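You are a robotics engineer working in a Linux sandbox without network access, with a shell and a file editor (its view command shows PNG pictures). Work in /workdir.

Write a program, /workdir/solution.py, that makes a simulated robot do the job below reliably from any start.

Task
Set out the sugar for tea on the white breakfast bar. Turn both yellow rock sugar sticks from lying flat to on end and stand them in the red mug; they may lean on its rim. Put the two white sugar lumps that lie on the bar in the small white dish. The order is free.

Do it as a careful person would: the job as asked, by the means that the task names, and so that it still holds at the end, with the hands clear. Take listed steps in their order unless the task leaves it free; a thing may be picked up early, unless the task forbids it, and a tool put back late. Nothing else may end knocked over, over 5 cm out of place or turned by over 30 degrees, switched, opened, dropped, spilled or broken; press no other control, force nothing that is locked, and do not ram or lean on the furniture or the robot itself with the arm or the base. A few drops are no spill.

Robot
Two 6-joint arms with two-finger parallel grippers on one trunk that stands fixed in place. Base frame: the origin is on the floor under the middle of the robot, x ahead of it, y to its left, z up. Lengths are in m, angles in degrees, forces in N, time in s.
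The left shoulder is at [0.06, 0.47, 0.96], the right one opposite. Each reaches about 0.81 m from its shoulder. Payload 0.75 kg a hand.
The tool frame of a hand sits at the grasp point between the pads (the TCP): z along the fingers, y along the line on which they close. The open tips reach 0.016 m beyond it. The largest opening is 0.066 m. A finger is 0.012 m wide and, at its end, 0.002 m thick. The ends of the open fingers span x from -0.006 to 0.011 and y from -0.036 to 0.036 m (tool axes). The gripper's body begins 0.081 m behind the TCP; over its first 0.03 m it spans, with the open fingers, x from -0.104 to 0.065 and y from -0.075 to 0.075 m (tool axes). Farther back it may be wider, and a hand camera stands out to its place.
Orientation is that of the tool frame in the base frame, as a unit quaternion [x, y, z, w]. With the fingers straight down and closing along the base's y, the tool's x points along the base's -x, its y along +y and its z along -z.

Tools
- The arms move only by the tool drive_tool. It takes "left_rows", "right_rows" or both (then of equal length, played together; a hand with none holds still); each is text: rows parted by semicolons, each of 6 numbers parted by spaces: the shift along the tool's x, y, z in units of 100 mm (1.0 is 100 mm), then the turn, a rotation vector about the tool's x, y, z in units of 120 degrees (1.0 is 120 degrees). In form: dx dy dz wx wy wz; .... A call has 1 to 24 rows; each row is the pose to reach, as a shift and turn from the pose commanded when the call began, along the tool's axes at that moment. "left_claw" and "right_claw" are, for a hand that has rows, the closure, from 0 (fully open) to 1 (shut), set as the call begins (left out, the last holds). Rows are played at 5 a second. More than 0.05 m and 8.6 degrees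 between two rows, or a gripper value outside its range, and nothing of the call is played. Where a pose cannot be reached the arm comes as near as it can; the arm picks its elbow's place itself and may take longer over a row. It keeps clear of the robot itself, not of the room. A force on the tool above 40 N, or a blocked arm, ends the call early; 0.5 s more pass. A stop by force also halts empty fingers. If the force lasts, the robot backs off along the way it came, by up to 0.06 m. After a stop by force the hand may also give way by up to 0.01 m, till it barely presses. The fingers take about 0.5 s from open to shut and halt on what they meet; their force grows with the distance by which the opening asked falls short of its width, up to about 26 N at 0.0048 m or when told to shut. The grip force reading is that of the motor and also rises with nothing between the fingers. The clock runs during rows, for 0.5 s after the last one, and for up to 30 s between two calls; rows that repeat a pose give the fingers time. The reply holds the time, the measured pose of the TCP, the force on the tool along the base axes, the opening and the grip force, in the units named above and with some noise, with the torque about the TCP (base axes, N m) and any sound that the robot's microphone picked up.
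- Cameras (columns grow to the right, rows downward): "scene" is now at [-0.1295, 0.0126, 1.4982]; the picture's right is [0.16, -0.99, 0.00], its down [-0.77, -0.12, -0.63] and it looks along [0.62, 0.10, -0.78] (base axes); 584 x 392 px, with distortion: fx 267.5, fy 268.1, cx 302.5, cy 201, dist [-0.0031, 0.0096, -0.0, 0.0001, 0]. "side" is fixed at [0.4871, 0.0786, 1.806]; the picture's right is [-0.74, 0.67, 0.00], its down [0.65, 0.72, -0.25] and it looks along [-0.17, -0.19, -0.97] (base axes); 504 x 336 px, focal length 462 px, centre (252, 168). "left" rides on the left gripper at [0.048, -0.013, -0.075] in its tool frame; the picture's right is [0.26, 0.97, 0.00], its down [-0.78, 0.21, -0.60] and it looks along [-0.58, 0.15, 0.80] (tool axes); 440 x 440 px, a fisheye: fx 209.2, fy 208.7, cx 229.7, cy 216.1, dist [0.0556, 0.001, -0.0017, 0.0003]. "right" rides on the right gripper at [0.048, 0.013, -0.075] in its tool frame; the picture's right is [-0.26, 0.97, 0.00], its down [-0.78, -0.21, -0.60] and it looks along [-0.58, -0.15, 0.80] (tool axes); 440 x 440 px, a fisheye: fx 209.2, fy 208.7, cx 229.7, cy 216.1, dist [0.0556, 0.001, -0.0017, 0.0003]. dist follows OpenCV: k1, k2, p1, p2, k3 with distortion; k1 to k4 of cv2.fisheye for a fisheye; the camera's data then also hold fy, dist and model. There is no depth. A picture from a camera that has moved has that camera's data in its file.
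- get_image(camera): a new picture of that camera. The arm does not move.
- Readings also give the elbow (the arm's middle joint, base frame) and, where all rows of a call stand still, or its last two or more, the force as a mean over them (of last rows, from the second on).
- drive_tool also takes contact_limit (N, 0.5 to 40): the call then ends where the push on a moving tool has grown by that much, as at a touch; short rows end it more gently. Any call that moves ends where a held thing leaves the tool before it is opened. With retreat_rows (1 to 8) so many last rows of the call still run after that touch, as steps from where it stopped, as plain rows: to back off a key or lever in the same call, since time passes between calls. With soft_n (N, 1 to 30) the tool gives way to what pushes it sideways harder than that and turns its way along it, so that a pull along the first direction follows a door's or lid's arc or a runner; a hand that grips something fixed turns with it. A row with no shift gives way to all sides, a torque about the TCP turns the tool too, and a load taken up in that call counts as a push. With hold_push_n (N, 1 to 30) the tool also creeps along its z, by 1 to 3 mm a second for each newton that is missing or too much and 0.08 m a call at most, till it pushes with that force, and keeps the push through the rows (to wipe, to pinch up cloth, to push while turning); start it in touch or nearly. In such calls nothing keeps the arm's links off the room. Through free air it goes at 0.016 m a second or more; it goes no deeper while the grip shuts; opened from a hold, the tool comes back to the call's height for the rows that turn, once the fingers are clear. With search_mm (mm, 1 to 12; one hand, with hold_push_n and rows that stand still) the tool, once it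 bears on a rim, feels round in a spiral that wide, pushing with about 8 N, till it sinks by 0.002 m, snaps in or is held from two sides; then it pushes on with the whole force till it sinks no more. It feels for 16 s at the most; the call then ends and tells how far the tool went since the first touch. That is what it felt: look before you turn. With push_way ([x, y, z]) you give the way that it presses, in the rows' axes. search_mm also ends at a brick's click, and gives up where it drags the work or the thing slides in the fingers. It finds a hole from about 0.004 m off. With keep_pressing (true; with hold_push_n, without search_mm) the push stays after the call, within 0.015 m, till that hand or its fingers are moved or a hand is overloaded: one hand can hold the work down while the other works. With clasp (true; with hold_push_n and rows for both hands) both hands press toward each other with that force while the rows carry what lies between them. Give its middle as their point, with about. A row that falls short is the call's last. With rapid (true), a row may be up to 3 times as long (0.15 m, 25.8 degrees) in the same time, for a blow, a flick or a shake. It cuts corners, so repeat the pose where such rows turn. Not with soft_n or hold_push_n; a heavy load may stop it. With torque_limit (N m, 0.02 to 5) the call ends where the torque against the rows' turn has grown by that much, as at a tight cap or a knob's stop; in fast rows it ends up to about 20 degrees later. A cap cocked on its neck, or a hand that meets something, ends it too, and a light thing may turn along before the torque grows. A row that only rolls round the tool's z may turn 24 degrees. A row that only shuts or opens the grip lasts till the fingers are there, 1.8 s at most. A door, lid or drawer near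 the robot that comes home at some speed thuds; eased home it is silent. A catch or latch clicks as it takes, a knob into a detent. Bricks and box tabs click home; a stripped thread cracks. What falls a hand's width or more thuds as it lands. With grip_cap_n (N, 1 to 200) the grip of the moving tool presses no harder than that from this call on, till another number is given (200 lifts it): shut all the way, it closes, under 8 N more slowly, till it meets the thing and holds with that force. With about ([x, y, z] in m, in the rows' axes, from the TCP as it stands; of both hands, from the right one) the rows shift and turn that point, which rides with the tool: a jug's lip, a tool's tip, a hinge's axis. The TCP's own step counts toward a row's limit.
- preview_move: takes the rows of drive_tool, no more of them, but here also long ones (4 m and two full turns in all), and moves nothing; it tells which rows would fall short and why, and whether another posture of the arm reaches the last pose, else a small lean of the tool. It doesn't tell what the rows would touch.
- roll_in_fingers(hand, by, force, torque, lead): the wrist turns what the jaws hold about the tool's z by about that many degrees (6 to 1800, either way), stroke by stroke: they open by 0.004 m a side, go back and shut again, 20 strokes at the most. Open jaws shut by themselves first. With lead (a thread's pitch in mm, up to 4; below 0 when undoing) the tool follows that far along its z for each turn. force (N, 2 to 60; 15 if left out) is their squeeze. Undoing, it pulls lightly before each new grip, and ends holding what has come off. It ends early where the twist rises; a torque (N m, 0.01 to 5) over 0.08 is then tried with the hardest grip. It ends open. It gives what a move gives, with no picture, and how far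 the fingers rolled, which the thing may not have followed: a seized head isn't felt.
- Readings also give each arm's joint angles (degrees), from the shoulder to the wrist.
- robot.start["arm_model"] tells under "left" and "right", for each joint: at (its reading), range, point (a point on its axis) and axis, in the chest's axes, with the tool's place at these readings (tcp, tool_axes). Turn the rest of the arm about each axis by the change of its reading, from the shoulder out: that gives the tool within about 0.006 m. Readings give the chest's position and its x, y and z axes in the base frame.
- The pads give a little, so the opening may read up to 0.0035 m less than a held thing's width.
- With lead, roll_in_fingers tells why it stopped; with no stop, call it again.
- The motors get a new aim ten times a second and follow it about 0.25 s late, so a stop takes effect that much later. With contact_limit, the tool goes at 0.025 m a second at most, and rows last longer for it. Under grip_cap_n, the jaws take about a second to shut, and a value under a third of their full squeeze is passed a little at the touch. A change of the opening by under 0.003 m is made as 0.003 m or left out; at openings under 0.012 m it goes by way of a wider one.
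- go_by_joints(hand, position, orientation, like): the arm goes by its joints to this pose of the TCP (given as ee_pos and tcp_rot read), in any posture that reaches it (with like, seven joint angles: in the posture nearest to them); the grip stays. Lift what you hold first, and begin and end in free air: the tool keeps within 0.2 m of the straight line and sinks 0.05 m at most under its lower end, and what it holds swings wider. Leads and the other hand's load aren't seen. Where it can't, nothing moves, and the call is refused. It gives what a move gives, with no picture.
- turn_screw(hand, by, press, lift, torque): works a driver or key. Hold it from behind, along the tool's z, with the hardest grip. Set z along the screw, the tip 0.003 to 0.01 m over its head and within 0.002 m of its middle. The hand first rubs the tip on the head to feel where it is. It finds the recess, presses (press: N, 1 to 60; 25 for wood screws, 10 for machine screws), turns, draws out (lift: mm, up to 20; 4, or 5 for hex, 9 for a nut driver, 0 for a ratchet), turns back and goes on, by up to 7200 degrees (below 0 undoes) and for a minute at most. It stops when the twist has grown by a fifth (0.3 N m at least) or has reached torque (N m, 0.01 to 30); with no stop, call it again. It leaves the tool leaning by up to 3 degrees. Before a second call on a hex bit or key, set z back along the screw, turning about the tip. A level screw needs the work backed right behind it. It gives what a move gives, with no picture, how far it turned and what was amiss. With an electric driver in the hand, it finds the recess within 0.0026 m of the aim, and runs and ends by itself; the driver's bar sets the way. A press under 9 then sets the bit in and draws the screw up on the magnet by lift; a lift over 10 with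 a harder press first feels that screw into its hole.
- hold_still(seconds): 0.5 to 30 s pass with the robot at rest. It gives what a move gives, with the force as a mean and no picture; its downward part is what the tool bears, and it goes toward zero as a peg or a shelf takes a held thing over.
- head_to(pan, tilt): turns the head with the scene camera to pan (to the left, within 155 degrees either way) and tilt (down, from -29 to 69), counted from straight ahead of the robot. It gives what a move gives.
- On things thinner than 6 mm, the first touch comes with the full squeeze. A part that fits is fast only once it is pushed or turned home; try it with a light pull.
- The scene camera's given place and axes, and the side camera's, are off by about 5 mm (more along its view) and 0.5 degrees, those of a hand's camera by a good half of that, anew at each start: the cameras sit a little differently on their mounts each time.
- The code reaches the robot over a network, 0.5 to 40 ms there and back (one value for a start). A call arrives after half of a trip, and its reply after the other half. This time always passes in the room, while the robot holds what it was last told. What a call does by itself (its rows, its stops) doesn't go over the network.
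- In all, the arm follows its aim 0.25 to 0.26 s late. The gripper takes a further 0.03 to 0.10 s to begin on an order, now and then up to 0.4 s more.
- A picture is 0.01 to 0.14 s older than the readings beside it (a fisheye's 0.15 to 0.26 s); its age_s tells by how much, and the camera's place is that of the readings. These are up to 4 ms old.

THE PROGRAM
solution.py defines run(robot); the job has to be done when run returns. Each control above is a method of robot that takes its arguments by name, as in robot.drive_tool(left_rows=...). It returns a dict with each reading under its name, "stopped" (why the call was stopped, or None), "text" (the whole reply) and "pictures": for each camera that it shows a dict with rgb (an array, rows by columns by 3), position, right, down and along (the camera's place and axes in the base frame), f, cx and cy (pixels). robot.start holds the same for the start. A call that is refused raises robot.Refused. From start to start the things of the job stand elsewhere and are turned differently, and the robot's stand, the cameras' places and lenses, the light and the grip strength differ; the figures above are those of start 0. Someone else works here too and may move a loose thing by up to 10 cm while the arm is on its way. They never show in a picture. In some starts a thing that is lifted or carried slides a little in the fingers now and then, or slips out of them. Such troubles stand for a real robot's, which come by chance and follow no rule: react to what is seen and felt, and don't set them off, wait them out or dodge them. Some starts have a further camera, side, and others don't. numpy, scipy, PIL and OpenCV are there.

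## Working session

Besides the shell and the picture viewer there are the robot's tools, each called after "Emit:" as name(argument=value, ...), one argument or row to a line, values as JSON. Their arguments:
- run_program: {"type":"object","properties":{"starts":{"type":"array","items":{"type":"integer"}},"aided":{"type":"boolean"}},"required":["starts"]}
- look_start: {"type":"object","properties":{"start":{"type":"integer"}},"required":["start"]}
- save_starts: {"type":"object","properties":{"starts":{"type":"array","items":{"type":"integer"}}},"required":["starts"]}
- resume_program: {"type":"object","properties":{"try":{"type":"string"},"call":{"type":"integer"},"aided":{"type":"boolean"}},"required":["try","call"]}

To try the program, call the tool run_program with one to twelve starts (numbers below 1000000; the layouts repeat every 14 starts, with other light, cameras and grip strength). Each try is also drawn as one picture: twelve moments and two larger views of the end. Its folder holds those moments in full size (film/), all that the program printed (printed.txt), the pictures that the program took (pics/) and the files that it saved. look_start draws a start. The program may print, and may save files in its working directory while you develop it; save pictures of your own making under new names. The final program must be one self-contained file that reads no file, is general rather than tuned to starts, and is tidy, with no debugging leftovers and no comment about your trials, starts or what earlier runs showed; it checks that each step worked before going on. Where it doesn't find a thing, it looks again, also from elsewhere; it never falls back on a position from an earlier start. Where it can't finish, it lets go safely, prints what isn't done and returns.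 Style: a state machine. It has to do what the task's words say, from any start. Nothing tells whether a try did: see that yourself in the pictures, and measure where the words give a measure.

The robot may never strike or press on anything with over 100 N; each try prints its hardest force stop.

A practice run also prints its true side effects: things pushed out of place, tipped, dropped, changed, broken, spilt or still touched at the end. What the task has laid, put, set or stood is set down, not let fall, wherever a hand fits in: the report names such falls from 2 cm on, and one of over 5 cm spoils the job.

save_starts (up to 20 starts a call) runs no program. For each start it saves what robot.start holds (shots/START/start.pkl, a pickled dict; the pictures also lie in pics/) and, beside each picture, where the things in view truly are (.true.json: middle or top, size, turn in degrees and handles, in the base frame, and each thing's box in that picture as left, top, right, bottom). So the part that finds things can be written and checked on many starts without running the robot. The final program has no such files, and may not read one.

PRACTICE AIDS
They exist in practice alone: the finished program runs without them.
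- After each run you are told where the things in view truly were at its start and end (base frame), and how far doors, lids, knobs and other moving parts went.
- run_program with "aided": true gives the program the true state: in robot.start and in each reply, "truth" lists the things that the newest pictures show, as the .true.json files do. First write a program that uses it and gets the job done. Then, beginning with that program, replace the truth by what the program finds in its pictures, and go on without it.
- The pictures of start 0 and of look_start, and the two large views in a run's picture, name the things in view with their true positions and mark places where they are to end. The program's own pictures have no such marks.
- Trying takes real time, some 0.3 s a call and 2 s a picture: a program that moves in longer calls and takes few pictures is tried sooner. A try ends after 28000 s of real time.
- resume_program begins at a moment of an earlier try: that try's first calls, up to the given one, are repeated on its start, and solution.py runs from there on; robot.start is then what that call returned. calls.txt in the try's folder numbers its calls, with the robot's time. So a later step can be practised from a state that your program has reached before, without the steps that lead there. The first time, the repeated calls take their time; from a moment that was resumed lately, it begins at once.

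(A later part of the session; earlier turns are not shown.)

```bash
cd /workdir && cat src/a_geometry.py src/b_vision.py
```

```text
"""Set out the sugar: two rock sugar sticks on end in the mug, two lumps in the dish.

The head camera maps the bar. Every hand-camera picture refines that map together with the
arm's own joint errors, so grasps and set-downs are planned in true, not read, coordinates.
A state machine (class Job) moves one piece at a time and checks each step.
"""
import copy
import itertools
from contextlib import suppress
from dataclasses import dataclass, replace
from functools import partial

import cv2
import numpy as np
from scipy.optimize import least_squares
from scipy.spatial.transform import Rotation

DEG = np.pi / 180
UP = np.array([0.0, 0.0, 1.0])

# Sizes of the things (m); heights count from the bar's top.
MUG_INNER, MUG_OUTER, MUG_HEIGHT, MUG_FLOOR = 0.0325, 0.036, 0.085, 0.006
MUG_HANDLE = np.array([[0.050, 0.072], [0.062, 0.067], [0.068, 0.055], [0.068, 0.040],
                       [0.063, 0.027], [0.050, 0.020]])
DISH_RIM, DISH_FLAT, DISH_HEIGHT, DISH_FLOOR = 0.046, 0.026, 0.031, 0.004
LUMP_SIDE, LUMP_HEIGHT = 0.018, 0.015
STICK_LENGTH, SUGAR_LENGTH, SUGAR_SIDE, WOOD_RADIUS = 0.138, 0.061, 0.016, 0.002
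HANDLE_END = STICK_LENGTH - SUGAR_LENGTH / 2

# The gripper, in tool axes.
MAX_OPENING = 0.066
TIP_X, TIP_Z = (-0.002, 0.009), 0.016
FINGERTIPS = np.array([0.0035, 0, TIP_Z])


# ---------------------------------------------------------------- geometry

def norm(v):
    return np.sqrt(np.einsum("...i,...i", v, v))


def unit(angle):
    return np.stack([np.cos(angle), np.sin(angle)], -1)


def bearing(v):
    return np.arctan2(v[..., 1], v[..., 0])


def wrap(angle, period=2 * np.pi):
    return (angle + period / 2) % period - period / 2


def at_height(xy, z):
    xy = np.asarray(xy, float)[..., :2]
    return np.concatenate([xy, np.zeros_like(xy[..., :1]) + np.asarray(z)[..., None]], -1)


def grid(*axes):
    """All combinations of the given values, one flat array for each axis."""
    return [a.ravel() for a in np.meshgrid(*axes, indexing="ij")]


def rot(axis, angle):
    angle = np.asarray(angle, float)
    m = np.zeros(angle.shape + (3, 3))
    i, j = (axis + 1) % 3, (axis + 2) % 3
    m[..., axis, axis] = 1
    m[..., i, i] = m[..., j, j] = np.cos(angle)
    m[..., j, i] = np.sin(angle)
    m[..., i, j] = -m[..., j, i]
    return m


def apply(axes, v):
    return (axes @ np.asarray(v, float)[..., None])[..., 0]


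def carried(pos, axes, points):
    """Points given in a frame's own axes, for one pose of that frame or for many."""
    return pos[..., None, :] + points @ np.swapaxes(axes, -1, -2)


def tool_axes(heading, tilt, side=0.0):
    """Fingers down, camera facing `heading`; then tipped forward by `tilt` and aside by `side`."""
    return rot(2, heading) @ rot(0, side) @ rot(1, np.pi - np.asarray(tilt))


def segment_distance(points, a, b):
    along = b - a
    t = np.clip((points - a) @ along / max(along @ along, 1e-12), 0, 1)
    return norm(points - a - t[..., None] * along)


def box_corners(x, y, z):
    return np.stack(grid(x, y, z), -1)


def circle(centre, radius, count=16):
    return centre + at_height(radius * unit(np.arange(count) * 2 * np.pi / count), 0.0)


def stick_body(points):
    """Sugar and handle as two convex sets of points, from a stick's sugar end, neck and handle end."""
    end, neck, tip = points
    ball = np.r_[np.eye(3), -np.eye(3), box_corners(*[[-0.6, 0.6]] * 3)]
    inset = (neck - end) * 0.05
    return [np.r_[end + inset + 0.011 * ball, neck - inset + 0.011 * ball],
            np.r_[neck + 0.003 * ball, tip + 0.003 * ball]]


class Chain:
    """Kinematics of one arm; all methods take one posture or an array of them."""

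    def __init__(self, model, chest):
        keep = [0, 1, 3, 4, 5, 6]
        point, axis = np.array(model["point"]), np.array(model["axis"])
        self.limits = np.array(model["range"])[keep] * DEG
        self.sign = np.sign(axis[0, 2])
        self.shoulder, self.seat = point[1] + np.array(chest), np.eye(3)
        upper = point[3] - point[1]
        self.upper, self.fore = norm(upper), norm(point[5] - point[3])
        self.hand = norm(np.array(model["tcp"]) - point[5])
        outward = np.cross(axis[1], UP)
        self.crook = np.arctan2(upper @ outward, upper[2]) - model["at"][1] * DEG

    def reseated(self, shift, tilt):
        """The same arm with its base shifted, and tilted about x and y."""
        other = copy.copy(self)
        other.shoulder, other.seat = self.shoulder + shift, rot(0, tilt[0]) @ rot(1, tilt[1])
        return other

    def frames(self, q):
        """Elbow, wrist, TCP and tool axes."""
        q = np.moveaxis(np.asarray(q), -1, 0)
        base = self.seat @ rot(2, self.sign * q[0])
        elbow = self.shoulder + (base @ rot(1, q[1] + self.crook))[..., 2] * self.upper
        fore = base @ rot(1, q[1] + q[2])
        wrist = elbow + fore[..., 2] * self.fore
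        axes = fore @ rot(2, self.sign * q[3]) @ rot(1, q[4]) @ rot(2, self.sign * q[5])
        return elbow, wrist, wrist + axes[..., 2] * self.hand, axes

    def pose(self, q):
        return self.frames(q)[2:]

    def joints(self, pos, axes, near=None):
        """The elbow-up posture for a pose (NaN beyond reach); `near` picks the wrist's branch."""
        wrist = (pos - axes[..., 2] * self.hand - self.shoulder) @ self.seat
        cosine = (norm(wrist) ** 2 - self.upper ** 2 - self.fore ** 2) / (2 * self.upper * self.fore)
        bend = np.where(np.abs(cosine) <= 1, np.arccos(np.clip(cosine, -1, 1)), np.nan)
        lean = (np.arctan2(norm(wrist[..., :2]), wrist[..., 2])
                - np.arctan2(self.fore * np.sin(bend), self.upper + self.fore * np.cos(bend)))
        m = np.swapaxes(self.seat @ rot(2, bearing(wrist)) @ rot(1, lean + bend), -1, -2) @ axes
        q = np.stack([self.sign * bearing(wrist), lean - self.crook, bend + self.crook,
                      self.sign * np.arctan2(m[..., 1, 2], m[..., 0, 2]),
                      np.arccos(np.clip(m[..., 2, 2], -1, 1)),
                      self.sign * np.arctan2(m[..., 2, 1], -m[..., 2, 0])], -1)
        if near is None:
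            return q
        twin = q * [1, 1, 1, 1, -1, 1] + [0, 0, 0, np.pi, 0, np.pi]
        q, twin = near + wrap(q - near), near + wrap(twin - near)
        return np.where((norm(twin - near) < norm(q - near))[..., None], twin, q)

    def lever(self, q):
        """Level distance from the shoulder to the hand's weight, in the plane of the arm (m)."""
        _, wrist, pos, _ = self.frames(q)
        return ((wrist + pos) / 2 - self.shoulder)[:2] @ unit(self.sign * q[0])

# ---------------------------------------------------------------- pictures

RED = 0.2  # the redness from which on a pixel may be the mug's


def sample(image, uv, how=cv2.INTER_LINEAR):
    """Values of an image at pixel positions of any shape; zero outside."""
    uv = np.asarray(uv, np.float32)
    flat = uv.reshape(-1, uv.shape[-2] if uv.ndim > 2 else 1, 2)
    values = cv2.remap(image, flat[..., 0], flat[..., 1], how)
    return values.reshape(uv.shape[:-1] + image.shape[2:])


def disc(size):
    return cv2.getStructuringElement(cv2.MORPH_ELLIPSE, (size, size))


def redness(rgb):
    return np.maximum(rgb[..., 0] - 2 * rgb[..., 1] + rgb[..., 1:].min(-1), 0) / (rgb[..., 0] + 0.1)


def yellowness(rgb):
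    return (rgb[..., :2].min(-1) - rgb[..., 2]) / (rgb[..., 0] + 0.1)


def woodiness(rgb):
    return (rgb[..., 0] - rgb[..., 2]) / (rgb[..., 0] + 0.1) - 0.5 * np.log(rgb.mean(-1))


class View:
    """A picture, with colours relative to the white of the bar, and its camera."""

    def __init__(self, picture, hand=None, posture=None, tool=None, opening=None):
        self.raw, self.hand, self.posture, self.opening = picture["rgb"], hand, posture, opening
        self.pos = np.array(picture["position"], float)
        u, _, vt = np.linalg.svd(np.array([picture[k] for k in ("right", "down", "along")], float).T)
        self.axes = u @ vt
        self.mount = ((self.pos - tool[0]) @ tool[1], tool[1].T @ self.axes) if tool else (self.pos, self.axes)
        self.held = np.zeros(self.raw.shape[:2], bool)
        self.focal = np.array([picture["f"], picture.get("fy", picture["f"])])
        self.centre = np.array([picture["cx"], picture["cy"]])
        self.fisheye = picture.get("model") == "fisheye"
        self.dist = np.array(picture.get("dist", np.zeros(5)), float)
        pixels = self.raw.reshape(-1, 3)
        paleness = pixels.min(1)
        white = np.median(pixels[paleness >= np.percentile(paleness, 92)], 0)
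        self.rgb = (np.maximum(self.raw, 1) / white).astype(np.float32)
        robot = (cv2.blur(self.rgb, (3, 3)).max(2) < 0.27).astype(np.uint8)
        self.clear = 1 - cv2.dilate(robot, disc(5)).astype(np.float32)
        soft = cv2.GaussianBlur(self.rgb, (0, 0), 1.0)
        rough = cv2.morphologyEx(soft.mean(2), cv2.MORPH_GRADIENT, disc(3))
        self.plain = ((np.ptp(soft, axis=2) < 0.11) & (soft.mean(2) > 0.7) & (rough < 0.05)).astype(np.float32)

    def pixels(self, local):
        x, y, z = np.moveaxis(local, -1, 0)
        k = self.dist
        if self.fisheye:
            r = np.maximum(np.hypot(x, y), 1e-9)
            angle = np.arctan2(r, z)
            gain = angle * np.polyval(np.r_[k[3::-1], 1], angle * angle) / r
            x, y = x * gain, y * gain
        else:
            x, y = x / np.maximum(z, 1e-3), y / np.maximum(z, 1e-3)
            rr = np.minimum(x * x + y * y, 4)
            gain = np.polyval([k[4], k[1], k[0], 1], rr)
            x, y = (x * gain + 2 * k[2] * x * y + k[3] * (rr + 2 * x * x),
                    y * gain + 2 * k[3] * x * y + k[2] * (rr + 2 * y * y))
        return np.stack([x, y], -1) * self.focal + self.centre

    def project(self, points):
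        return self.pixels((np.asarray(points) - self.pos) @ self.axes)

    def local_rays(self, uv):
        guess = wanted = (uv - self.centre) / self.focal
        for _ in range(7):
            r = np.maximum(norm(guess), 1e-9)[..., None]
            if self.fisheye:
                ray = np.concatenate([guess / r * np.sin(r), np.cos(r)], -1)
            else:
                ray = at_height(guess, 1.0)
            guess = guess + wanted - (self.pixels(ray) - self.centre) / self.focal
        return ray

    def on_plane(self, local_rays, z):
        rays = local_rays @ self.axes.T
        return self.pos + rays * (z - self.pos[2]) / rays[..., 2:]

    def grain(self, point):
        """Size of a pixel on a level plane at this point (m)."""
        uv = self.project(point + 0.001 * np.array([[0, 0, 0], [1, 0, 0], [0, 1, 0]]))
        return 0.001 / np.sqrt(abs(np.linalg.det(uv[1:] - uv[0])) + 1e-9)

    def slant(self, point):
        """Tangent of the angle between the vertical and the line of sight."""
        return norm(point[:2] - self.pos[:2]) / max(self.pos[2] - point[2], 1e-3)

    def resolves(self, kind, point):
        """Whether a thing of this kind at this point is in the picture, near and steep enough to measure."""
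        uv = self.project(point)
        inside = (uv > 0).all() and (uv < self.raw.shape[1::-1]).all() and (point - self.pos) @ self.axes[:, 2] > 0
        return inside and self.slant(point) < 1.7 and self.grain(point) < (0.0065 if self.hand is None else 0.0025)

    def silhouette(self, points, grow=0):
        """Mask of the convex body with these corners, grown by some pixels."""
        mask = np.zeros(self.clear.shape, np.uint8)
        uv = np.clip(self.project(points), -4000, 4000)
        cv2.fillConvexPoly(mask, cv2.convexHull(np.round(uv * 8).astype(np.int32)), 1, shift=3)
        return (cv2.dilate(mask, disc(2 * grow + 1)) if grow else mask) > 0


class Top:
    """A square of a level plane, redrawn from a picture as if seen from straight above."""

    def __init__(self, view, centre, half, step, z, hidden=None):
        self.view, self.step, self.z = view, step, z
        count = int(round(half / step))
        self.origin = np.array(centre[:2], float) - count * step
        ticks = np.arange(2 * count + 1) * step
        self.xy = self.origin + np.stack(np.meshgrid(ticks, ticks), -1)
        self.uv = view.project(at_height(self.xy, z))
        self.ok = sample(view.clear if hidden is None else view.clear * ~hidden, self.uv) > 0.99
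        self.rgb = np.maximum(sample(view.rgb, self.uv, cv2.INTER_CUBIC), 0.004)
        self.grey, self.plain = np.log(self.rgb.mean(2)), sample(view.plain, self.uv)
        self.red, self.grain = (redness(self.rgb) > RED) & self.ok, view.grain(at_height(centre, z))

    def at(self, image, xy):
        return sample(image.astype(np.float32), (xy - self.origin) / self.step)

    def rays(self, xy):
        return (at_height(xy, self.z) - self.view.pos) @ self.view.axes

    def around(self, image, inner, outer):
        """For each place, the mean of the image in a ring about it."""
        ticks = np.arange(-round(outer / self.step), round(outer / self.step) + 1) * self.step
        radius = np.hypot(*np.meshgrid(ticks, ticks))
        ring = ((radius >= inner) & (radius < outer)).astype(np.float32)
        return cv2.filter2D(image.astype(np.float32), -1, ring / ring.sum())

    def smooth(self, image, sigma):
        return cv2.GaussianBlur(image.astype(np.float32), (0, 0), sigma / self.step)

    def contrast(self, image, inner, outer, soft):
        """For each place, how much brighter its inner offsets are than its outer ones (-1 to 1)."""
        pad, size = int(np.abs([inner, outer]).max() / self.step) + 2, len(image)
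        padded = np.pad(np.where(self.ok, image / soft, np.nan), pad, constant_values=np.nan)

        def shifted(offset):
            i, j = np.round(offset / self.step).astype(int) + pad
            return padded[j:j + size, i:i + size]

        total, seen = np.zeros(image.shape, np.float32), np.zeros(image.shape, np.float32)
        for a, b in zip(inner, outer):
            step = np.tanh(shifted(a) - shifted(b))
            valid = step == step
            total += np.where(valid, step, 0)
            seen += valid
        return total / np.maximum(seen, 0.6 * len(inner))

    def peaks(self, score, floor, gap, most):
        """The best places of a score map, at least `gap` apart, as (score, row, column)."""
        score, found = score.astype(np.float32), []
        while len(found) < most and score.max() > floor:
            j, i = np.unravel_index(score.argmax(), score.shape)
            found.append((float(score[j, i]), j, i))
            cv2.circle(score, (int(i), int(j)), int(gap / self.step), -9, -1)
        return found

    def edges(self, image, points, normals, reach, floor):
        """Where the image falls most steeply along each normal, and whether that edge is real."""
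        pitch = self.step / 2
        ticks = np.arange(-reach, reach + 1e-9, pitch)
        xy = points[:, None] + normals[:, None] * ticks[:, None]
        values, ok = self.at(image, xy), self.at(self.ok, xy) > 0.99
        w = int(np.clip(round(0.7 * self.grain / pitch), 1, len(ticks) // 4))
        fall = np.where(ok[:, :-2 * w] & ok[:, 2 * w:], values[:, :-2 * w] - values[:, 2 * w:], 0)
< truncated lines 344-402 >
...d(top.red, 0, 0.022) < 0.2
    else:
        image = top.smooth(cv2.dilate(paleness(top), disc(3)), 0.0007)  # widens the rim's thin bright line
        fitting = ((top.around(top.red, 0, 0.05) < 0.08) & (top.around(np.ptp(top.rgb, axis=2) * top.ok, 0, 0.04) < 0.16)
                   & (top.around(top.plain, 0.055, 0.075) > 0.15) & (top.around(top.ok * top.grey, 0.03, 0.045) > -0.4))
    ways = unit(np.arange(36) * np.pi / 18)
    scores = np.array([top.contrast(image, ways * inner * s, ways * outer * s, soft) for s in scales])
    for score, j, i in top.peaks(scores.max(0) * fitting, 0.3 if kind == "mug" else 0.5, 0.03, 2):
        near = Top(view, top.xy[j, i], 0.07, 0.0007, top.z, hidden)
        fit = fit_ring(near, near.smooth(paleness(near), 0.4 * near.grain), top.xy[j, i],
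                       radius * scales[scores[:, j, i].argmax()], floor)
        if fit and len(fit[2]) >= 14:
            sure = score > (0.36 if kind == "mug" else 0.62) and len(fit[2]) >= 20
            return [Sighting(kind, score, fit[0], near.grain, near.rays(fit[0]), near.rays(fit[2]), sure=sure)]
    return []


def rectangle(yaw, half_x, half_y, along):
    """Points on the four sides of a rectangle and their outward normals."""
    normals = np.repeat(np.array([[1.0, 0], [0, 1], [-1, 0], [0, -1]]), len(along), 0)
    points = (normals + np.tile(along, 4)[:, None] * normals[:, ::-1] * [-1, 1]) * [half_x, half_y]
    turn = rot(2, yaw)[:2, :2].T
    return points @ turn, normals @ turn


def fit_lump(view, centre, yaw, z, score, hidden):
    top = Top(view, centre, 0.025, 0.0004, z, hidden)
    image, along = top.smooth(top.grey, 0.5 * top.grain), np.linspace(-0.7, 0.7, 7)
    x = np.r_[centre, yaw, LUMP_SIDE / 2, LUMP_SIDE / 2]

    def misfit(x, found, real):
        points, normals = rectangle(*x[2:], along)
        off = ((found - points - x[:2]) * normals).sum(1)[real]
        return np.r_[off / (0.5 * top.grain), (x[3:] - LUMP_SIDE / 2) / 0.001]

    for reach in (0.003, 0.002):
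        points, normals = rectangle(*x[2:], along)
        edge = top.edges(image, points + x[:2], normals, reach + top.grain, 0.008)
        x = least_squares(misfit, x, loss="cauchy", x_scale=[0.001, 0.001, 0.1, 0.001, 0.001], args=edge).x
    corners = x[:2] + rectangle(*x[2:], np.ones(1))[0]
    fitting = (np.abs(misfit(x, *edge)[:-2]) < 2).sum()
    return Sighting("lump", score, x[:2], top.grain, top.rays(x[:2]), top.rays(corners), x[2],
                    sure=score > 0.6 and fitting >= (17 if score > 0.9 else 20))


def squares(top, soft):
    """How much each place is like a lump's top face, brighter than its sides and shadow; and the yaw."""
    image, gap = top.smooth(top.grey, 0.0008), np.clip(0.9 * top.grain, 0.0025, 0.0035)
    yaws, scores = np.arange(6) * np.pi / 12, []
    for yaw in yaws:
        points, normals = rectangle(yaw, LUMP_SIDE / 2, LUMP_SIDE / 2, np.array([-0.55, 0, 0.55]))
        sides = np.array([top.contrast(image, p - n * gap, p + n * gap, soft)
                          for p, n in zip(points.reshape(4, 3, 2), normals.reshape(4, 3, 2))])
        scores.append((sides.mean(0) + sides.min(0)) / 2)
    white = (top.smooth(np.ptp(top.rgb, axis=2), 0.003) < 0.12) & (top.smooth(top.grey, 0.003) > -0.22)
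    return np.max(scores, 0) * white, yaws[np.argmax(scores, 0)]


def find_lumps(view, centre, half, bar_z, hidden=None):
    """Lumps that lie free on the bar."""
    top = Top(view, centre, half + 0.015, 0.00125, bar_z + LUMP_HEIGHT, hidden)
    scores, yaws = squares(top, 0.05)
    free = ((cv2.erode(top.ok.astype(np.uint8), disc(17)) > 0) & (top.around(top.plain, 0.017, 0.036) > 0.25)
            & (top.around(top.red, 0, 0.025) < 0.04))
    return [fit_lump(view, top.xy[j, i], yaws[j, i], top.z, score, hidden)
            for score, j, i in top.peaks(scores * free, 0.5, 0.014, 4)]


def find_dished(view, foot):
    """Lumps in the dish at `foot`: the middle of each, from that foot."""
    top = Top(view, foot, DISH_RIM, 0.00125, foot[2] + DISH_FLOOR + LUMP_HEIGHT)
    top.ok[:] = True  # shadows in the dish can be as dark as the robot
    scores = squares(top, 0.3)[0] * (norm(top.xy - foot[:2]) < DISH_RIM - 0.012)
    return [at_height(top.xy[j, i] - foot[:2], DISH_FLOOR + LUMP_HEIGHT / 2)
            for _, j, i in top.peaks(scores, 0.6, 0.014, 2)]


def ridge(top, wood, points, across):
    """How much more like wood the points are than what lies to either side (-1 to 1)."""
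    gap = across * max(0.004, 1.5 * top.grain)
    sides = np.maximum(top.at(wood, points + gap), top.at(wood, points - gap))
    return np.tanh((top.at(wood, points) - sides) / 0.07) * (top.at(top.ok, points) > 0.99)


def fit_stick(view, centre, axis, z, whole, hidden):
    """Find the handle of the sugar at `centre`; yaw points from the sugar to the handle."""
    top = Top(view, centre, HANDLE_END + 0.02, 0.0006, z, hidden)
    wood = top.smooth(woodiness(top.rgb), 0.0007)
    stations = np.arange(0.042, HANDLE_END - 0.004, 0.003)
    yaw, shift = grid(axis + np.r_[-10:10.1:0.7, 170:190.1:0.7] * DEG, np.arange(-3, 3.1) * 0.001)
    across = unit(yaw + np.pi / 2)[:, None]
    lines = centre + unit(yaw)[:, None] * stations[:, None] + across * shift[:, None, None]
    marks = ridge(top, wood, lines, across)
    scores = marks.mean(1) - 20 * np.abs(shift)
    best = scores.argmax()
    rival = scores[np.cos(yaw - yaw[best]) < 0].max()
    points, sideways = lines[best][marks[best] > 0.3], across[best, 0]
    ticks = np.linspace(-1, 1, 17) * max(0.004, 1.5 * top.grain)
    if len(points):
        weight = top.at(wood, points[:, None] + sideways * ticks[:, None])
        weight = np.maximum(weight - weight[:, [0, -1]].max(1, keepdims=True), 1e-6)
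        points = points + sideways * (weight @ ticks / weight.sum(1))[:, None]
    beyond = lines[best][-1] + unit(yaw[best]) * np.arange(-0.012, 0.02, 0.0005)[:, None]
    profile = ridge(top, wood, beyond, sideways)
    half_level = np.median(profile[:12]) / 2
    cut = np.cumsum(profile - half_level).argmax()
    crisp = (half_level > 0.25 and 8 < cut < len(profile) - 10 and profile[cut + 6:].max() < half_level
             and top.at(top.ok, beyond).min() > 0.99)
    return Sighting("stick", scores[best], centre, top.grain, top.rays(centre),
                    top.rays(points), yaw[best], top.rays(beyond[cut]) if crisp else None,
                    sure=whole and scores[best] - max(rival, 0) > 0.12)


def sugar_mask(rgb):
    return (yellowness(rgb) > 0.23) & (rgb[..., 0] > 0.35) & (rgb[..., 0] > rgb[..., 1])


def split_sugar(points):
    """The points of one yellow patch, parted in two where it holds two sticks."""
    def bar_of(points):
        angle = np.arange(36) * 5 * DEG
        along, across = points @ unit(angle).T, points @ unit(angle + np.pi / 2).T
        options = []
        for k, side, end in itertools.product(range(36), (1, -1), (1, -1)):
            strip = side * across[:, k] > (side * across[:, k]).max() - SUGAR_SIDE - 0.002
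            options.append(strip & (end * along[:, k] > (end * along[strip, k]).max() - SUGAR_LENGTH - 0.004))
        return max(options, key=np.sum)

    first = bar_of(points)
    rest = points[~first]
    return [points[first], rest[bar_of(rest)]] if len(rest) > 0.55 * first.sum() else [points]


def find_sticks(view, centre, half, bar_z, hidden=None):
    """Sticks that lie flat: a yellow bar with a thin handle in line with it."""
    top = Top(view, centre, half + 0.04, 0.001, bar_z + SUGAR_SIDE / 2, hidden)
    mask = (sugar_mask(top.smooth(top.rgb, 0.001)) & top.ok).astype(np.uint8)
    mask = cv2.morphologyEx(cv2.morphologyEx(mask, cv2.MORPH_CLOSE, disc(11)), cv2.MORPH_OPEN, disc(9))
    count, labels, stats, _ = cv2.connectedComponentsWithStats(mask)
    found = []
    for label in 1 + np.flatnonzero((stats[1:, 4] > 500) & (stats[1:, 4] < 4500)):
        patch = labels == label
        rim, around = (cv2.dilate(patch.astype(np.uint8), disc(d)).astype(bool) & ~patch for d in (5, 25))
        pale = (np.ptp(top.rgb[around], axis=1) < 0.2) & (top.grey[around] > -0.55)
        if pale.mean() < 0.35:
            continue
        for points in split_sugar(top.xy[patch]) if stats[label, 4] > 1700 else [top.xy[patch]]:
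            spread, ways = np.linalg.eigh(np.cov(points.T))
            width, length = np.sqrt(12 * spread)
            if 0.05 < length < 0.085 and width < 0.034:
                whole = top.ok[rim].mean() > 0.9
                found.append(fit_stick(view, points.mean(0), bearing(ways[:, 1]), top.z, whole, hidden))
    return found


def sugar_cover(view, bodies, others):
    """For each convex body, its yellow less its other pixels, as a share of the first body's pixels.

    Where one of the `others` lies, yellow tells nothing.
    """
    votes = np.clip((yellowness(view.rgb) - 0.15) / 0.06, -1, 1)
    enclosed = cv2.morphologyEx(votes, cv2.MORPH_CLOSE, disc(3 if view.hand is None else 41))
    votes = np.where(view.raw[..., 0] > 245, enclosed, votes) * view.clear  # a glint counts as what encloses it
    for other in others:
        votes[view.silhouette(other, 2) & (votes > 0)] = 0
    return np.array([votes[view.silhouette(body)].sum() for body in bodies]) / max(view.silhouette(bodies[0]).sum(), 9)


def standing_poses():
    """Sugar end (from the mug's foot) and axis for the ways in which a stick can stand in the mug."""
    ticks = np.arange(-8, 9) * 0.003
    x, y, way, lean = grid(ticks, ticks, np.arange(24) * 15 * DEG, np.arange(0, 36, 3.5) * DEG)
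    end = at_height(np.stack([x, y], -1), MUG_FLOOR)
    axis = at_height(unit(way) * np.sin(lean)[:, None], np.cos(lean))
    at_rim = end + axis * (MUG_HEIGHT - MUG_FLOOR) / axis[:, 2:]
    fits = (np.hypot(x, y) < MUG_INNER - 0.008) & (norm(at_rim[:, :2]) < MUG_INNER) & ((lean > 0) | (way == 0))
    return end[fits], axis[fits]


def find_standing(view, foot):
    """Sticks on end in the mug at `foot`: sugar end, neck and handle end of each, from that foot."""
    ends, axes = standing_poses()
    yellow = cv2.GaussianBlur(yellowness(view.rgb), (0, 0), 0.8) * view.clear
    sugar = np.clip((yellow - 0.12) / 0.15, 0, 1)

    def along(*stations):
        return foot + ends[:, None] + axes[:, None] * np.r_[stations][:, None]

    crown = along(SUGAR_LENGTH) + at_height(unit(np.arange(6) * np.pi / 3) * 0.006, 0.0)
    at_rim = view.on_plane((crown - view.pos) @ view.axes, foot[2] + MUG_HEIGHT)
    shows, crown = norm((at_rim - foot)[..., :2]) < MUG_INNER - 0.001, view.project(crown)
    line = along(np.linspace(0.075, STICK_LENGTH - 0.003, 12), STICK_LENGTH + np.array([0.005, 0.01]))
    aside = np.cross(axes, line[:, 0] - view.pos)[:, None]
    length = np.minimum(norm(aside) / norm(line[:, :1] - view.pos) / 0.3, 1)  # seen end on, a handle proves little
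    line, left, right = (view.project(line + gap * aside / norm(aside)[..., None]) for gap in (0, -0.004, 0.004))
    wood = length * np.tanh((sample(yellow, line) - (sample(yellow, left) + sample(yellow, right)) / 2) / 0.05)
    found, free, unknown = [], ~view.held, np.float32(0.6)
    while len(found) < 2:
        capped = np.where(shows, sample(np.where(free, sugar, unknown), crown), unknown).mean(1).clip(max=0.8)
        marks = wood * sample(free.astype(np.float32), line)
        handle, beyond = marks[:, :-2].mean(1), marks[:, -2:].clip(min=0).mean(1)
        best = (handle + 0.7 * capped - 0.3 * beyond - 0.3 * norm(axes[:, :2])).argmax()
        if handle[best] < 0.55 or capped[best] < 0.35:
            break
        found.append(ends[best] + np.outer([0, SUGAR_LENGTH, STICK_LENGTH], axes[best]))
        free = free & ~np.any([view.silhouette(part, 2) for part in stick_body(foot + found[-1])], 0)
    return found


def best_span(values):
    """The run of values with the largest sum."""
    sums = np.r_[0, np.cumsum(values)]
    end = (sums - np.minimum.accumulate(sums)).argmax()
    return slice(sums[:end + 1].argmin(), end)


def find_bar(view, centre, half, bar_z):
    """Corners of the rectangle that holds most plain white and least else, or None."""
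    step, options = 0.004, []
    ticks = np.arange(-half, half + step / 2, step)
    for turn in rot(2, np.arange(-30, 30) * DEG)[:, :2, :2]:
        xy = centre + np.stack(np.meshgrid(ticks, ticks, indexing="ij"), -1) @ turn.T
        votes = 2 * sample(view.plain, view.project(at_height(xy, bar_z)))[:-1, :-1] - 1
        rows = np.abs(ticks[:-1]) < 0.2
        for _ in range(2):
            columns = best_span(votes[rows].sum(0))
            rows = best_span(votes[:, columns].sum(1))
        corners = xy[[rows.start, rows.stop, rows.stop, rows.start], [columns.start] * 2 + [columns.stop] * 2]
        options.append((votes[rows, columns].sum() * step ** 2, corners))
    area, corners = max(options, key=lambda option: option[0])
    return corners if area > 0.04 else None


def fingertip_edges(opening):
    """Points along the three edges that outline each fingertip for the hand's own camera."""
    y = opening / 2 + 0.0006
    corners = np.array([[0.0124, y + 0.0112, -0.004], [TIP_X[1], y - 0.0003, TIP_Z],
                        [-0.0017, y, TIP_Z], [-0.0052, y, -0.004]])
    t = np.linspace(0.15, 0.85, 7)[:, None]
    edges = corners[:-1, None] * (1 - t) + corners[1:, None] * t
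    return np.array([edges, edges * [1, -1, 1]])


def locate_camera(view, mount_pos, mount_axes, opening):
    """The hand camera's true place on the gripper, from where the fingertips show; or None."""
    edges = fingertip_edges(opening)

    def seen_from(pos):
        return view.pixels((edges - pos[..., None, None, None, :]) @ mount_axes)

    uv = seen_from(mount_pos)
    normals = (uv[:, :, -1:] - uv[:, :, :1])[..., ::-1] * [1, -1]
    outward = np.sign((normals * (uv - uv.mean((1, 2), keepdims=True))).sum(-1))
    normals = normals * (outward / norm(normals))[..., None]
    grey = view.rgb.mean(2)
    options = mount_pos + box_corners(*[np.arange(-10, 10.1, 1.25) * 0.001] * 3)
    uv, light = seen_from(options).reshape(len(options), -1, 2), np.log(grey + 0.1)
    gap = 2.5 * normals.reshape(-1, 2)
    pos = options[np.tanh(sample(light, uv + gap) - sample(light, uv - gap)).sum(1).argmax()]
    ticks = np.arange(-4, 4.01, 0.25)

    def misfit(pos, found, real):
        return np.r_[((found - seen_from(pos)) * normals).sum(-1)[real] / 0.35, (pos - mount_pos) / 0.005]

    for _ in range(2):
        uv = seen_from(pos)
        profile = sample(grey, uv[..., None, :] + normals[..., None, :] * ticks[:, None])
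        rise = profile[..., 6:] - profile[..., :-6]
        weight = np.maximum(rise - rise.max(-1, keepdims=True) / 2, 1e-9)
        edge = uv + normals * (weight @ ticks[3:-3] / weight.sum(-1))[..., None], rise.max(-1) > 0.25
        pos = least_squares(misfit, pos, loss="cauchy", x_scale=0.001, args=edge).x
    return pos if (np.abs(misfit(pos, *edge)[:-3]) < 3).sum() >= 35 else None
```

```bash
cd /workdir && sed -n 170,240p src/b_vision.py; cat src/c_world.py
```

```text
        """Where the image falls most steeply along each normal, and whether that edge is real."""
        pitch = self.step / 2
        ticks = np.arange(-reach, reach + 1e-9, pitch)
        xy = points[:, None] + normals[:, None] * ticks[:, None]
        values, ok = self.at(image, xy), self.at(self.ok, xy) > 0.99
        w = int(np.clip(round(0.7 * self.grain / pitch), 1, len(ticks) // 4))
        fall = np.where(ok[:, :-2 * w] & ok[:, 2 * w:], values[:, :-2 * w] - values[:, 2 * w:], 0)
        k = np.clip(fall.argmax(1), 1, fall.shape[1] - 2)
        a, b, c = (fall[np.arange(len(k)), k + d] for d in (-1, 0, 1))
        offset = ticks[k + w] + pitch * np.clip((a - c) / np.minimum(2 * (a - 2 * b + c), -1e-9), -1, 1)
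        return points + normals * offset[:, None], (b > floor) & (b >= a) & (b >= c) & (a > 0) & (c > 0)


@dataclass
class Sighting:
    """One thing found in one picture. Rays are in the camera's own axes."""
    kind: str
    score: float
    xy: np.ndarray
    grain: float
    centre: np.ndarray
    outline: np.ndarray
    yaw: float = 0.0
    end: np.ndarray = None
    sure: bool = True


def fit_ring(top, image, centre, radius, floor):
    """Middle, radius and edge points of a nearly round outline."""
    angles = np.arange(48) * np.pi / 24
    x = np.r_[centre, radius, 0, 0]

    def radii(x, angle):
        return x[2] + x[3] * np.cos(2 * angle) + x[4] * np.sin(2 * angle)

    def misfit(x, points):
        off = points - x[:2]
        return np.r_[(norm(off) - radii(x, bearing(off))) / (0.6 * top.grain),
                     x[3:] / 0.001, (x[2] - radius) / 0.003]

    for reach in (0.005, 0.003):
        guess = x[:2] + unit(angles) * radii(x, angles)[:, None]
        points, real = top.edges(image, guess, unit(angles), reach + top.grain, floor)
        points = points[real]
        if len(points) < 12:
            return None
        x = least_squares(misfit, x, loss="cauchy", x_scale=0.001, args=(points,)).x
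    return x[:2], x[2], points[np.abs(misfit(x, points)[:-3]) < 2]


RINGS = {  # height, radius, radii compared in the search, contrast scale, least edge
    "mug": (MUG_HEIGHT, MUG_INNER, (0.027, 0.034), 0.2, 0.08),
    "dish": (DISH_HEIGHT, DISH_RIM, (0.0445, 0.05), 0.03, 0.008),
}


def find_ring(kind, view, centre, half, bar_z, hidden=None, scales=(1.0,)):
    """The mug's or the dish's rim: a pale disc in a red ring, or one brighter than its surround."""
    height, radius, (inner, outer), soft, floor = RINGS[kind]

    def paleness(top):
        return -redness(top.rgb) if kind == "mug" else top.grey

    top = Top(view, centre, half + 0.055, 0.0015, bar_z + height, hidden)
    if kind == "mug":
        image, fitting = top.smooth(paleness(top), 0.001), top.around(top.red, 0, 0.022) < 0.2
    else:
        image = top.smooth(cv2.dilate(paleness(top), disc(3)), 0.0007)  # widens the rim's thin bright line
        fitting = ((top.around(top.red, 0, 0.05) < 0.08) & (top.around(np.ptp(top.rgb, axis=2) * top.ok, 0, 0.04) < 0.16)
                   & (top.around(top.plain, 0.055, 0.075) > 0.15) & (top.around(top.ok * top.grey, 0.03, 0.045) > -0.4))
    ways = unit(np.arange(36) * np.pi / 18)

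# ---------------------------------------------------------------- the map

HANDS = ("left", "right")
BAR_HEIGHT = 0.895
WORK_CENTRE, WORK_HALF = np.array([0.52, 0.0]), 0.40
LEVELS = {"mug": MUG_HEIGHT, "dish": DISH_HEIGHT, "lump": LUMP_HEIGHT, "stick": SUGAR_SIDE / 2}
MIDDLE_HEIGHT = {"lump": LUMP_HEIGHT / 2, "stick": SUGAR_SIDE / 2}
HANDLE_WAYS = np.arange(36) * 10 * DEG

# Layout of the filter's state. An arm has six joint offsets and a shift and tilt of its base;
# a camera has a shift and a turn; a thing has x, y and its yaw.
ARM_SLOT, CAMERA_SLOT = {"left": 0, "right": 11}, {"left": 22, "right": 28, None: 34}
BAR_SLOT, THING_SLOT = 40, 41
ARM_SIGMA = np.r_[np.array([1.5, 0.5, 0.6, 3.3, 2.0, 3.0]) * DEG, 0.007, 0.007, 0.005, [0.5 * DEG] * 2]
ARM_DRIFT = np.array([0.01, 0.015, 0.015, 0.04, 0.04, 0.04]) * DEG
HAND_CAMERA_SIGMA = np.r_[[0.003] * 3, [0.3 * DEG] * 3]
HEAD_CAMERA_SIGMA = np.r_[0.005, 0.005, 0.008, [0.5 * DEG] * 3]
BAR_SIGMA, MID_REACH, MID_REACH_SIGMA = 0.0015, np.array([0.4, 0.0, 0.04]), 0.003

NEW_SCORE = {"mug": 0.36, "dish": 0.75, "lump": 0.85, "stick": 0.0}  # to believe a sighting in a new place
SHIFTED, NUDGED = 0.008, 0.04  # a thing found this far from its place has been moved, a little or more


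@dataclass(eq=False)
class Thing:
    """`place` is lost, bar, hand or home; once put in its vessel, `rest` holds its points from that foot."""
    kind: str
    slot: int
    place: str = "lost"
    rest: np.ndarray = None
    failures: int = 0


def jacobian(function, x, step=1e-5):
    value = function(x)
    return value, np.stack([(function(x + d) - value) / step for d in step * np.eye(len(x))], -1)


class World:
    """Kalman filter over the things' places, the bar's height and the errors of arms and cameras."""

    def __init__(self, models):
        self.models = models
        kinds = ("mug", "dish", "lump", "lump", "stick", "stick")
        self.things = [Thing(kind, THING_SLOT + 3 * i) for i, kind in enumerate(kinds)]
        self.mug, self.dish, self.pieces = self.things[0], self.things[1], self.things[2:]
        sigma = np.r_[ARM_SIGMA, ARM_SIGMA, HAND_CAMERA_SIGMA, HAND_CAMERA_SIGMA, HEAD_CAMERA_SIGMA,
                      BAR_SIGMA, np.zeros(3 * len(kinds))]
        self.x, self.cov = np.zeros(len(sigma)), np.diag(sigma ** 2)
        self.x[BAR_SLOT] = BAR_HEIGHT
        self.located, self.ghosts, self.outline, self.nudges = set(), [], None, 0
        self.handle_doubt = np.zeros(len(HANDLE_WAYS))
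        for hand, model in models.items():  # in the middle of its reach, an arm reads its TCP's place well
            middle = model.shoulder + MID_REACH
            read = model.joints(middle, tool_axes(0, 0))
            self.absorb(lambda x: (self.tool(hand, read, x)[0] - middle) / MID_REACH_SIGMA)

    @property
    def bar_z(self):
        return self.x[BAR_SLOT]

    def xy(self, thing):
        return self.x[thing.slot:thing.slot + 2].copy()

    def yaw(self, thing):
        return self.x[thing.slot + 2]

    def foot(self, thing):
        return at_height(self.xy(thing), self.bar_z)

    def frame(self, piece):
        return self.foot(piece) + UP * MIDDLE_HEIGHT[piece.kind], rot(2, self.yaw(piece))

    def vessel(self, piece):
        return self.mug if piece.kind == "stick" else self.dish

    def placed(self, kind=None, place="bar"):
        return [t for t in self.things if t.place == place and kind in (None, t.kind)]

    def obstacles(self):
        """What the hands keep clear of; a vessel that is lost may still stand where it was."""
        return [t for t in self.things if t.place == "bar" or t.kind in RINGS or t.rest is not None]

    def stick_points(self, stick):
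        """Sugar end, neck and handle end of a stick that lies on the bar or stands in the mug."""
        if stick.rest is not None:
            return self.foot(self.mug) + stick.rest
        along = np.array([-SUGAR_LENGTH / 2, SUGAR_LENGTH / 2, HANDLE_END])[:, None]
        return at_height(self.xy(stick) + unit(self.yaw(stick)) * along, self.bar_z + SUGAR_SIDE / 2)

    def middle(self, thing):
        if thing.kind == "stick":
            return self.stick_points(thing)[::2].mean(0)
        if thing.rest is not None:
            return self.foot(self.dish) + thing.rest
        return self.foot(thing) + UP * LEVELS[thing.kind] / 2

    def marks(self, thing):
        """The points that a picture has to show for a thing on the bar to be measured."""
        level = self.foot(thing) + UP * LEVELS[thing.kind]
        if thing.kind == "stick":
            outline = box_corners([-0.037, 0, 0.037], [-0.014, 0.014], [0])
            return carried(level, rot(2, self.yaw(thing)), np.r_[outline, [[0.05, 0, 0], [0.07, 0, 0]]])
        return circle(level, {"mug": MUG_INNER, "dish": DISH_RIM, "lump": 0.018}[thing.kind], 12)

    def handle_points(self, ways):
        shape = np.stack([MUG_HANDLE[:, 0], 0 * MUG_HANDLE[:, 0], MUG_HANDLE[:, 1]], -1)
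        return carried(self.foot(self.mug), rot(2, ways), shape)

    def handle_ways(self):
        return HANDLE_WAYS[self.handle_doubt < self.handle_doubt.min() + 0.45]

    def margin_on_bar(self, xy):
        """How far inside the bar's outline these places lie (m)."""
        edges = np.roll(self.outline, -1, 0) - self.outline
        inward = edges[:, ::-1] * [-1, 1] / norm(edges)[:, None]
        return ((np.asarray(xy)[..., None, :2] - self.outline) * inward).sum(-1).min(-1)

    def offsets(self, hand, x=None):
        """True joint angles less read ones."""
        return (self.x if x is None else x)[ARM_SLOT[hand]:][:6]

    def chain(self, hand, x=None):
        """The arm's kinematics from its true base."""
        own = (self.x if x is None else x)[ARM_SLOT[hand]:]
        return self.models[hand].reseated(own[6:9], own[9:11])

    def tool(self, hand, read, x):
        """The tool's true pose at these joint readings, under the state x."""
        return self.chain(hand, x).pose(read + self.offsets(hand, x))

    def mount(self, view, x):
        """The camera's true pose on what carries it, under the state x."""
        error, (pos, axes) = x[CAMERA_SLOT[view.hand]:][:6], view.mount
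        return pos + axes @ error[:3], axes @ Rotation.from_rotvec(error[3:]).as_matrix()

    def set_camera(self, view, x):
        """Give the view the pose that its camera has under the state x."""
        view.pos, view.axes = self.mount(view, x)
        if view.hand is not None:
            pos, axes = self.tool(view.hand, view.posture, x)
            view.pos, view.axes = pos + axes @ view.pos, axes @ view.axes

    def put(self, thing, xy, yaw=0.0, sigma=0.02):
        """Enter a thing anew. For mug and dish the third entry corrects the radius."""
        ring, slots = thing.kind in RINGS, thing.slot + np.arange(3)
        self.cov[slots], self.cov[:, slots] = 0, 0
        self.cov[slots, slots] = np.square([sigma, sigma, 0.0004 if ring else 0.3])
        self.x[slots] = *xy[:2], 0.0 if ring else yaw
        thing.place, thing.rest = "bar", None

    def absorb(self, misfit):
        """Iterated update on residuals in standard deviations; outliers weigh less, a poor fit not at all."""
        x = self.x
        for turn in range(5):
            r, slope = jacobian(misfit, x)
            weight = 1 / np.hypot(1, r / 2.5) if turn > 1 else np.ones(len(r))
            r, slope = r * weight, slope * weight[:, None]
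            gain = np.linalg.solve(slope @ self.cov @ slope.T + np.eye(len(r)), slope @ self.cov).T
            x = self.x - gain @ (r + slope @ (self.x - x))
        if np.mean(misfit(x) ** 2) < 25:
            cov = self.cov - gain @ slope @ self.cov
            self.x, self.cov = x, (cov + cov.T) / 2

    def misfit(self, view, pairs, x):
        self.set_camera(view, x)
        parts = []
        for thing, seen in pairs:
            xy, third, z = x[thing.slot:thing.slot + 2], x[thing.slot + 2], x[BAR_SLOT] + LEVELS[thing.kind]
            centre, outline = (view.on_plane(rays, z)[..., :2] - xy for rays in (seen.centre, seen.outline))
            if thing.kind in RINGS:
                sigma = (0.0002 + 0.3 * seen.grain) * np.sqrt(len(outline) / 6)
                reach = (outline * unit(bearing(outline - centre))).sum(1)
                parts.append((reach - RINGS[thing.kind][1] - third) / sigma)
            elif thing.kind == "lump":
                turn = wrap(bearing(outline[0] - outline[1]) - third, np.pi / 2)
                parts += [centre / (0.0003 + 0.4 * seen.grain), [turn / (0.03 + 60 * seen.grain)]]
            else:
                sigma = (0.0003 + 0.3 * seen.grain) * np.sqrt(len(outline) / 2 + 1)
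                parts += [centre / (0.0008 + 0.6 * seen.grain + 0.001 * view.slant(at_height(seen.xy, z))),
                          outline @ unit(third + np.pi / 2) / sigma]
                if seen.end is not None:
                    length = (view.on_plane(seen.end, z)[:2] - xy) @ unit(third)
                    parts.append([(length - HANDLE_END) / (0.001 + seen.grain)])
        return np.concatenate(parts)

    def innovation(self, view, things, rays):
        """How far these rays miss the things' middles, and the covariance of that."""
        def miss(x):
            self.set_camera(view, x)
            return np.concatenate([view.on_plane(ray, x[BAR_SLOT] + LEVELS[t.kind])[:2] - x[t.slot:t.slot + 2]
                                   for t, ray in zip(things, rays)])

        r, slope = jacobian(miss, self.x)
        self.set_camera(view, self.x)
        return r, slope @ self.cov @ slope.T

    def body(self, thing):
        """Convex parts that make up a thing, each as a set of points."""
        if thing.kind == "stick":
            return stick_body(self.stick_points(thing))
        foot = self.foot(thing)
        if thing is self.mug:
            return [np.r_[circle(foot, MUG_OUTER), circle(foot + UP * MUG_HEIGHT, MUG_OUTER)]]
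        return [np.r_[circle(foot, DISH_FLAT + 0.004), circle(foot + UP * DISH_HEIGHT, DISH_RIM)]]

    def hidden(self, view, kind):
        """Pixels in which another thing shows rather than one of this kind."""
        covers = {"mug": [], "dish": self.placed("mug"), "stick": self.placed("mug"),
                  "lump": self.placed("mug") + self.placed("dish")}[kind]
        mask = view.held.copy()
        for thing in covers + self.placed("stick", "home") * (kind != "mug"):
            for part in self.body(thing):
                mask |= view.silhouette(part, 2)
        return mask

    def detect(self, view, kind, centre, half, scales=(1.0,)):
        hidden = self.hidden(view, kind)
        if kind in RINGS:
            found = find_ring(kind, view, centre, half, self.bar_z, hidden, scales)
        else:
            found = (find_lumps if kind == "lump" else find_sticks)(view, centre, half, self.bar_z, hidden)
        return [s for s in found if s.sure and view.resolves(kind, at_height(s.xy, self.bar_z + LEVELS[kind]))]

    def in_view(self, view, thing):
        """Whether the thing would have to show in this picture if it were where the map has it."""
        marks = self.marks(thing)
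        free = sample(view.clear * ~self.hidden(view, thing.kind), view.project(marks))
        return view.resolves(thing.kind, marks.mean(0)) and free.mean() > (0.7 if thing.kind in RINGS else 0.95)

    def match(self, view):
        """The largest set of sightings near the things' places that one camera pose explains."""
        options, rough = [], False
        for thing in self.placed():
            middle = self.foot(thing) + UP * LEVELS[thing.kind]
            if not view.resolves(thing.kind, middle):
                continue
            spread = np.sqrt(self.innovation(view, [thing], [(middle - view.pos) @ view.axes])[1].trace())
            rough |= spread > 0.008
            found = self.detect(view, thing.kind, middle[:2], min(0.008 + 2.5 * spread, 0.07),
                                (0.9, 0.95, 1.0, 1.05, 1.1) if spread > 0.008 else (1.0,))
            options += [(thing, seen) for seen in sorted(found, key=lambda s: norm(s.xy - middle[:2]))[:2]
                        if thing.kind != "stick" or np.cos(seen.yaw - self.yaw(thing)) > 0.95]
        if not options:
            return [], False
        r, cov = self.innovation(view, [t for t, _ in options], [s.centre for _, s in options])
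        cov += np.diag(np.repeat([0.001 + 0.6 * s.grain + 0.002 * (t.kind == "stick") for t, s in options], 2) ** 2)

        def merit(chosen):
            pairs = itertools.combinations([options[i] for i in chosen], 2)
            if any(a is b or (a.kind == b.kind and norm(s.xy - t.xy) < 0.008) for (a, s), (b, t) in pairs):
                return -np.inf
            rows = np.array([2 * i + k for i in chosen for k in (0, 1)], int)
            return 16 * len(chosen) - r[rows] @ np.linalg.solve(cov[np.ix_(rows, rows)], r[rows])

        subsets = (c for n in range(7) for c in itertools.combinations(range(len(options)), n))
        return [options[i] for i in max(subsets, key=merit)], rough

    def credible(self, view, found):
        """Whether a sighting is good enough to enter a thing in a new place."""
        coarse = view.hand is None
        if coarse and any(kind == found.kind and norm(xy - found.xy) < 0.015 for kind, xy in self.ghosts):
            return False
        margin = (0.02 if coarse else 0.003) if found.kind == "lump" else 0.0
        return found.score > NEW_SCORE[found.kind] and self.margin_on_bar(found.xy) > margin

    def discover(self, view, seen):
        """Enter sightings that no known thing explains; returns the things entered and how far each moved."""
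        shifts, centre, half = {}, WORK_CENTRE, WORK_HALF
        if view.hand is not None:
            centre, half = view.pos[:2] + view.axes[:2, 2] * 0.1, 0.22
        for kind in LEVELS:
            wanted = [t for t in self.things if t.kind == kind and t not in seen and (
                t.place == "lost" or (t.place == "bar" and (kind != "lump" or self.in_view(view, t))))]
            for found in sorted(self.detect(view, kind, centre, half) if wanted else [], key=lambda s: -s.score):
                explained = any(norm(self.xy(t) - found.xy) < 0.013 for t in self.placed(kind) if t not in wanted)
                if not wanted or explained or not self.credible(view, found):
                    continue
                thing = min(wanted, key=lambda t: norm(self.xy(t) - found.xy) if t.place == "bar" else 0.13)
                wanted.remove(thing)
                shift = norm(self.xy(thing) - found.xy) if thing.place == "bar" else np.inf
                if view.hand is not None or shift > SHIFTED:
                    self.put(thing, found.xy, found.yaw)
                    self.absorb(lambda x: self.misfit(view, [(thing, found)], x))
                    self.set_camera(view, self.x)
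                    shifts[thing] = shift
        return shifts

    def carve_handle(self, view):
        """Rule out the ways in which the mug's handle would show where nothing red is."""
        uv = view.project(self.handle_points(HANDLE_WAYS))
        red = cv2.dilate((redness(view.rgb) > RED).astype(np.float32), disc(5))
        free = view.clear * ~self.hidden(view, "dish")
        self.handle_doubt += (sample(free * (1 - red), uv) > 0.5).mean(1)

    def locate(self, view):
        """Tie a hand's camera to its fingertips."""
        place = locate_camera(view, *view.mount, view.opening)
        if place is not None:
            tips = (FINGERTIPS - place) @ view.mount[1]

            def misfit(x):
                pos, axes = self.mount(view, x)
                return (pos + axes @ tips - FINGERTIPS) / [0.0005, 0.0004, 0.0007]

            self.absorb(misfit)
            self.located.add(view.hand)

    def doubt(self):
        """A thing seems nudged. From the second time on, the fault is taken to be the map's own."""
        self.nudges += 1
        if self.nudges > 1:
            joints = np.add.outer(list(ARM_SLOT.values()), np.arange(6))
            places = np.add.outer([thing.slot for thing in self.things], [0, 1])
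            self.cov[joints, joints] += (0.5 * ARM_SIGMA[:6]) ** 2
            self.cov[places, places] += 0.005 ** 2

    def observe(self, view, settled=()):
        """Refine the map with one picture; returns the things seen and those found somewhere new.

        Things that a better picture has just `settled` are not looked for elsewhere.
        """
        if view.hand is not None:
            joints = ARM_SLOT[view.hand] + np.arange(6)
            self.cov[joints, joints] += ARM_DRIFT ** 2
            if view.opening > MAX_OPENING - 0.002 and view.hand not in self.located:
                self.locate(view)
        self.set_camera(view, self.x)
        prior = self.x, self.cov
        for _ in range(2):
            pairs, rough = self.match(view)
            if pairs:
                self.x, self.cov = prior
                self.absorb(lambda x: self.misfit(view, pairs, x))
                self.set_camera(view, self.x)
            if not rough:
                break
        seen = [thing for thing, _ in pairs]
        shifts = self.discover(view, [*seen, *settled]) if seen or view.hand is None or not rough else {}
        seen, moved = seen + list(shifts), [thing for thing in shifts if shifts[thing] > SHIFTED]
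        for thing in moved:
            if shifts[thing] < NUDGED:
                self.doubt()
        if self.mug in moved:
            self.handle_doubt[:] = 0
        if self.mug in seen:
            self.carve_handle(view)
        return seen, moved

    def bring_home(self, piece, pos, axes):
        """Enter a piece that was let go in its vessel with its middle and axes so."""
        off = pos - self.foot(self.vessel(piece))
        if piece.kind == "stick":
            end = at_height(off - axes[:, 0] * SUGAR_LENGTH / 2, MUG_FLOOR)
            piece.rest = end + np.outer([0, SUGAR_LENGTH, STICK_LENGTH], UP)
        else:
            piece.rest = at_height(off, DISH_FLOOR + LUMP_HEIGHT / 2)
        piece.place = "home"

    def contents(self, view, vessel):
        """The pieces that this picture shows in the vessel, each as its `rest`."""
        return (find_standing if vessel is self.mug else find_dished)(view, self.foot(vessel))

    def fill(self, vessel, rests):
        """Enter these as all that the vessel holds; a piece put there but not among them is lost."""
        free = [t for t in self.pieces if self.vessel(t) is vessel and t.place in ("home", "lost")]
        for index, piece in enumerate(sorted(free, key=lambda t: t.rest is None)):
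            piece.place, piece.rest = ("home", rests[index]) if index < len(rests) else ("lost", piece.rest)

    def mug_stands(self, view):
        """Whether the mug's wall shows red wherever this picture should have it."""
        foot = self.foot(self.mug)
        way, height = grid(bearing(view.pos - foot) + np.linspace(-50, 50, 9) * DEG, np.linspace(0.03, 0.075, 5))
        uv = view.project(foot + at_height(unit(way) * MUG_OUTER, height))
        free = sample(view.clear, uv) > 0.5
        return (sample(redness(view.rgb), uv) > 0.15)[free].sum() >= 0.6 * free.sum()
```

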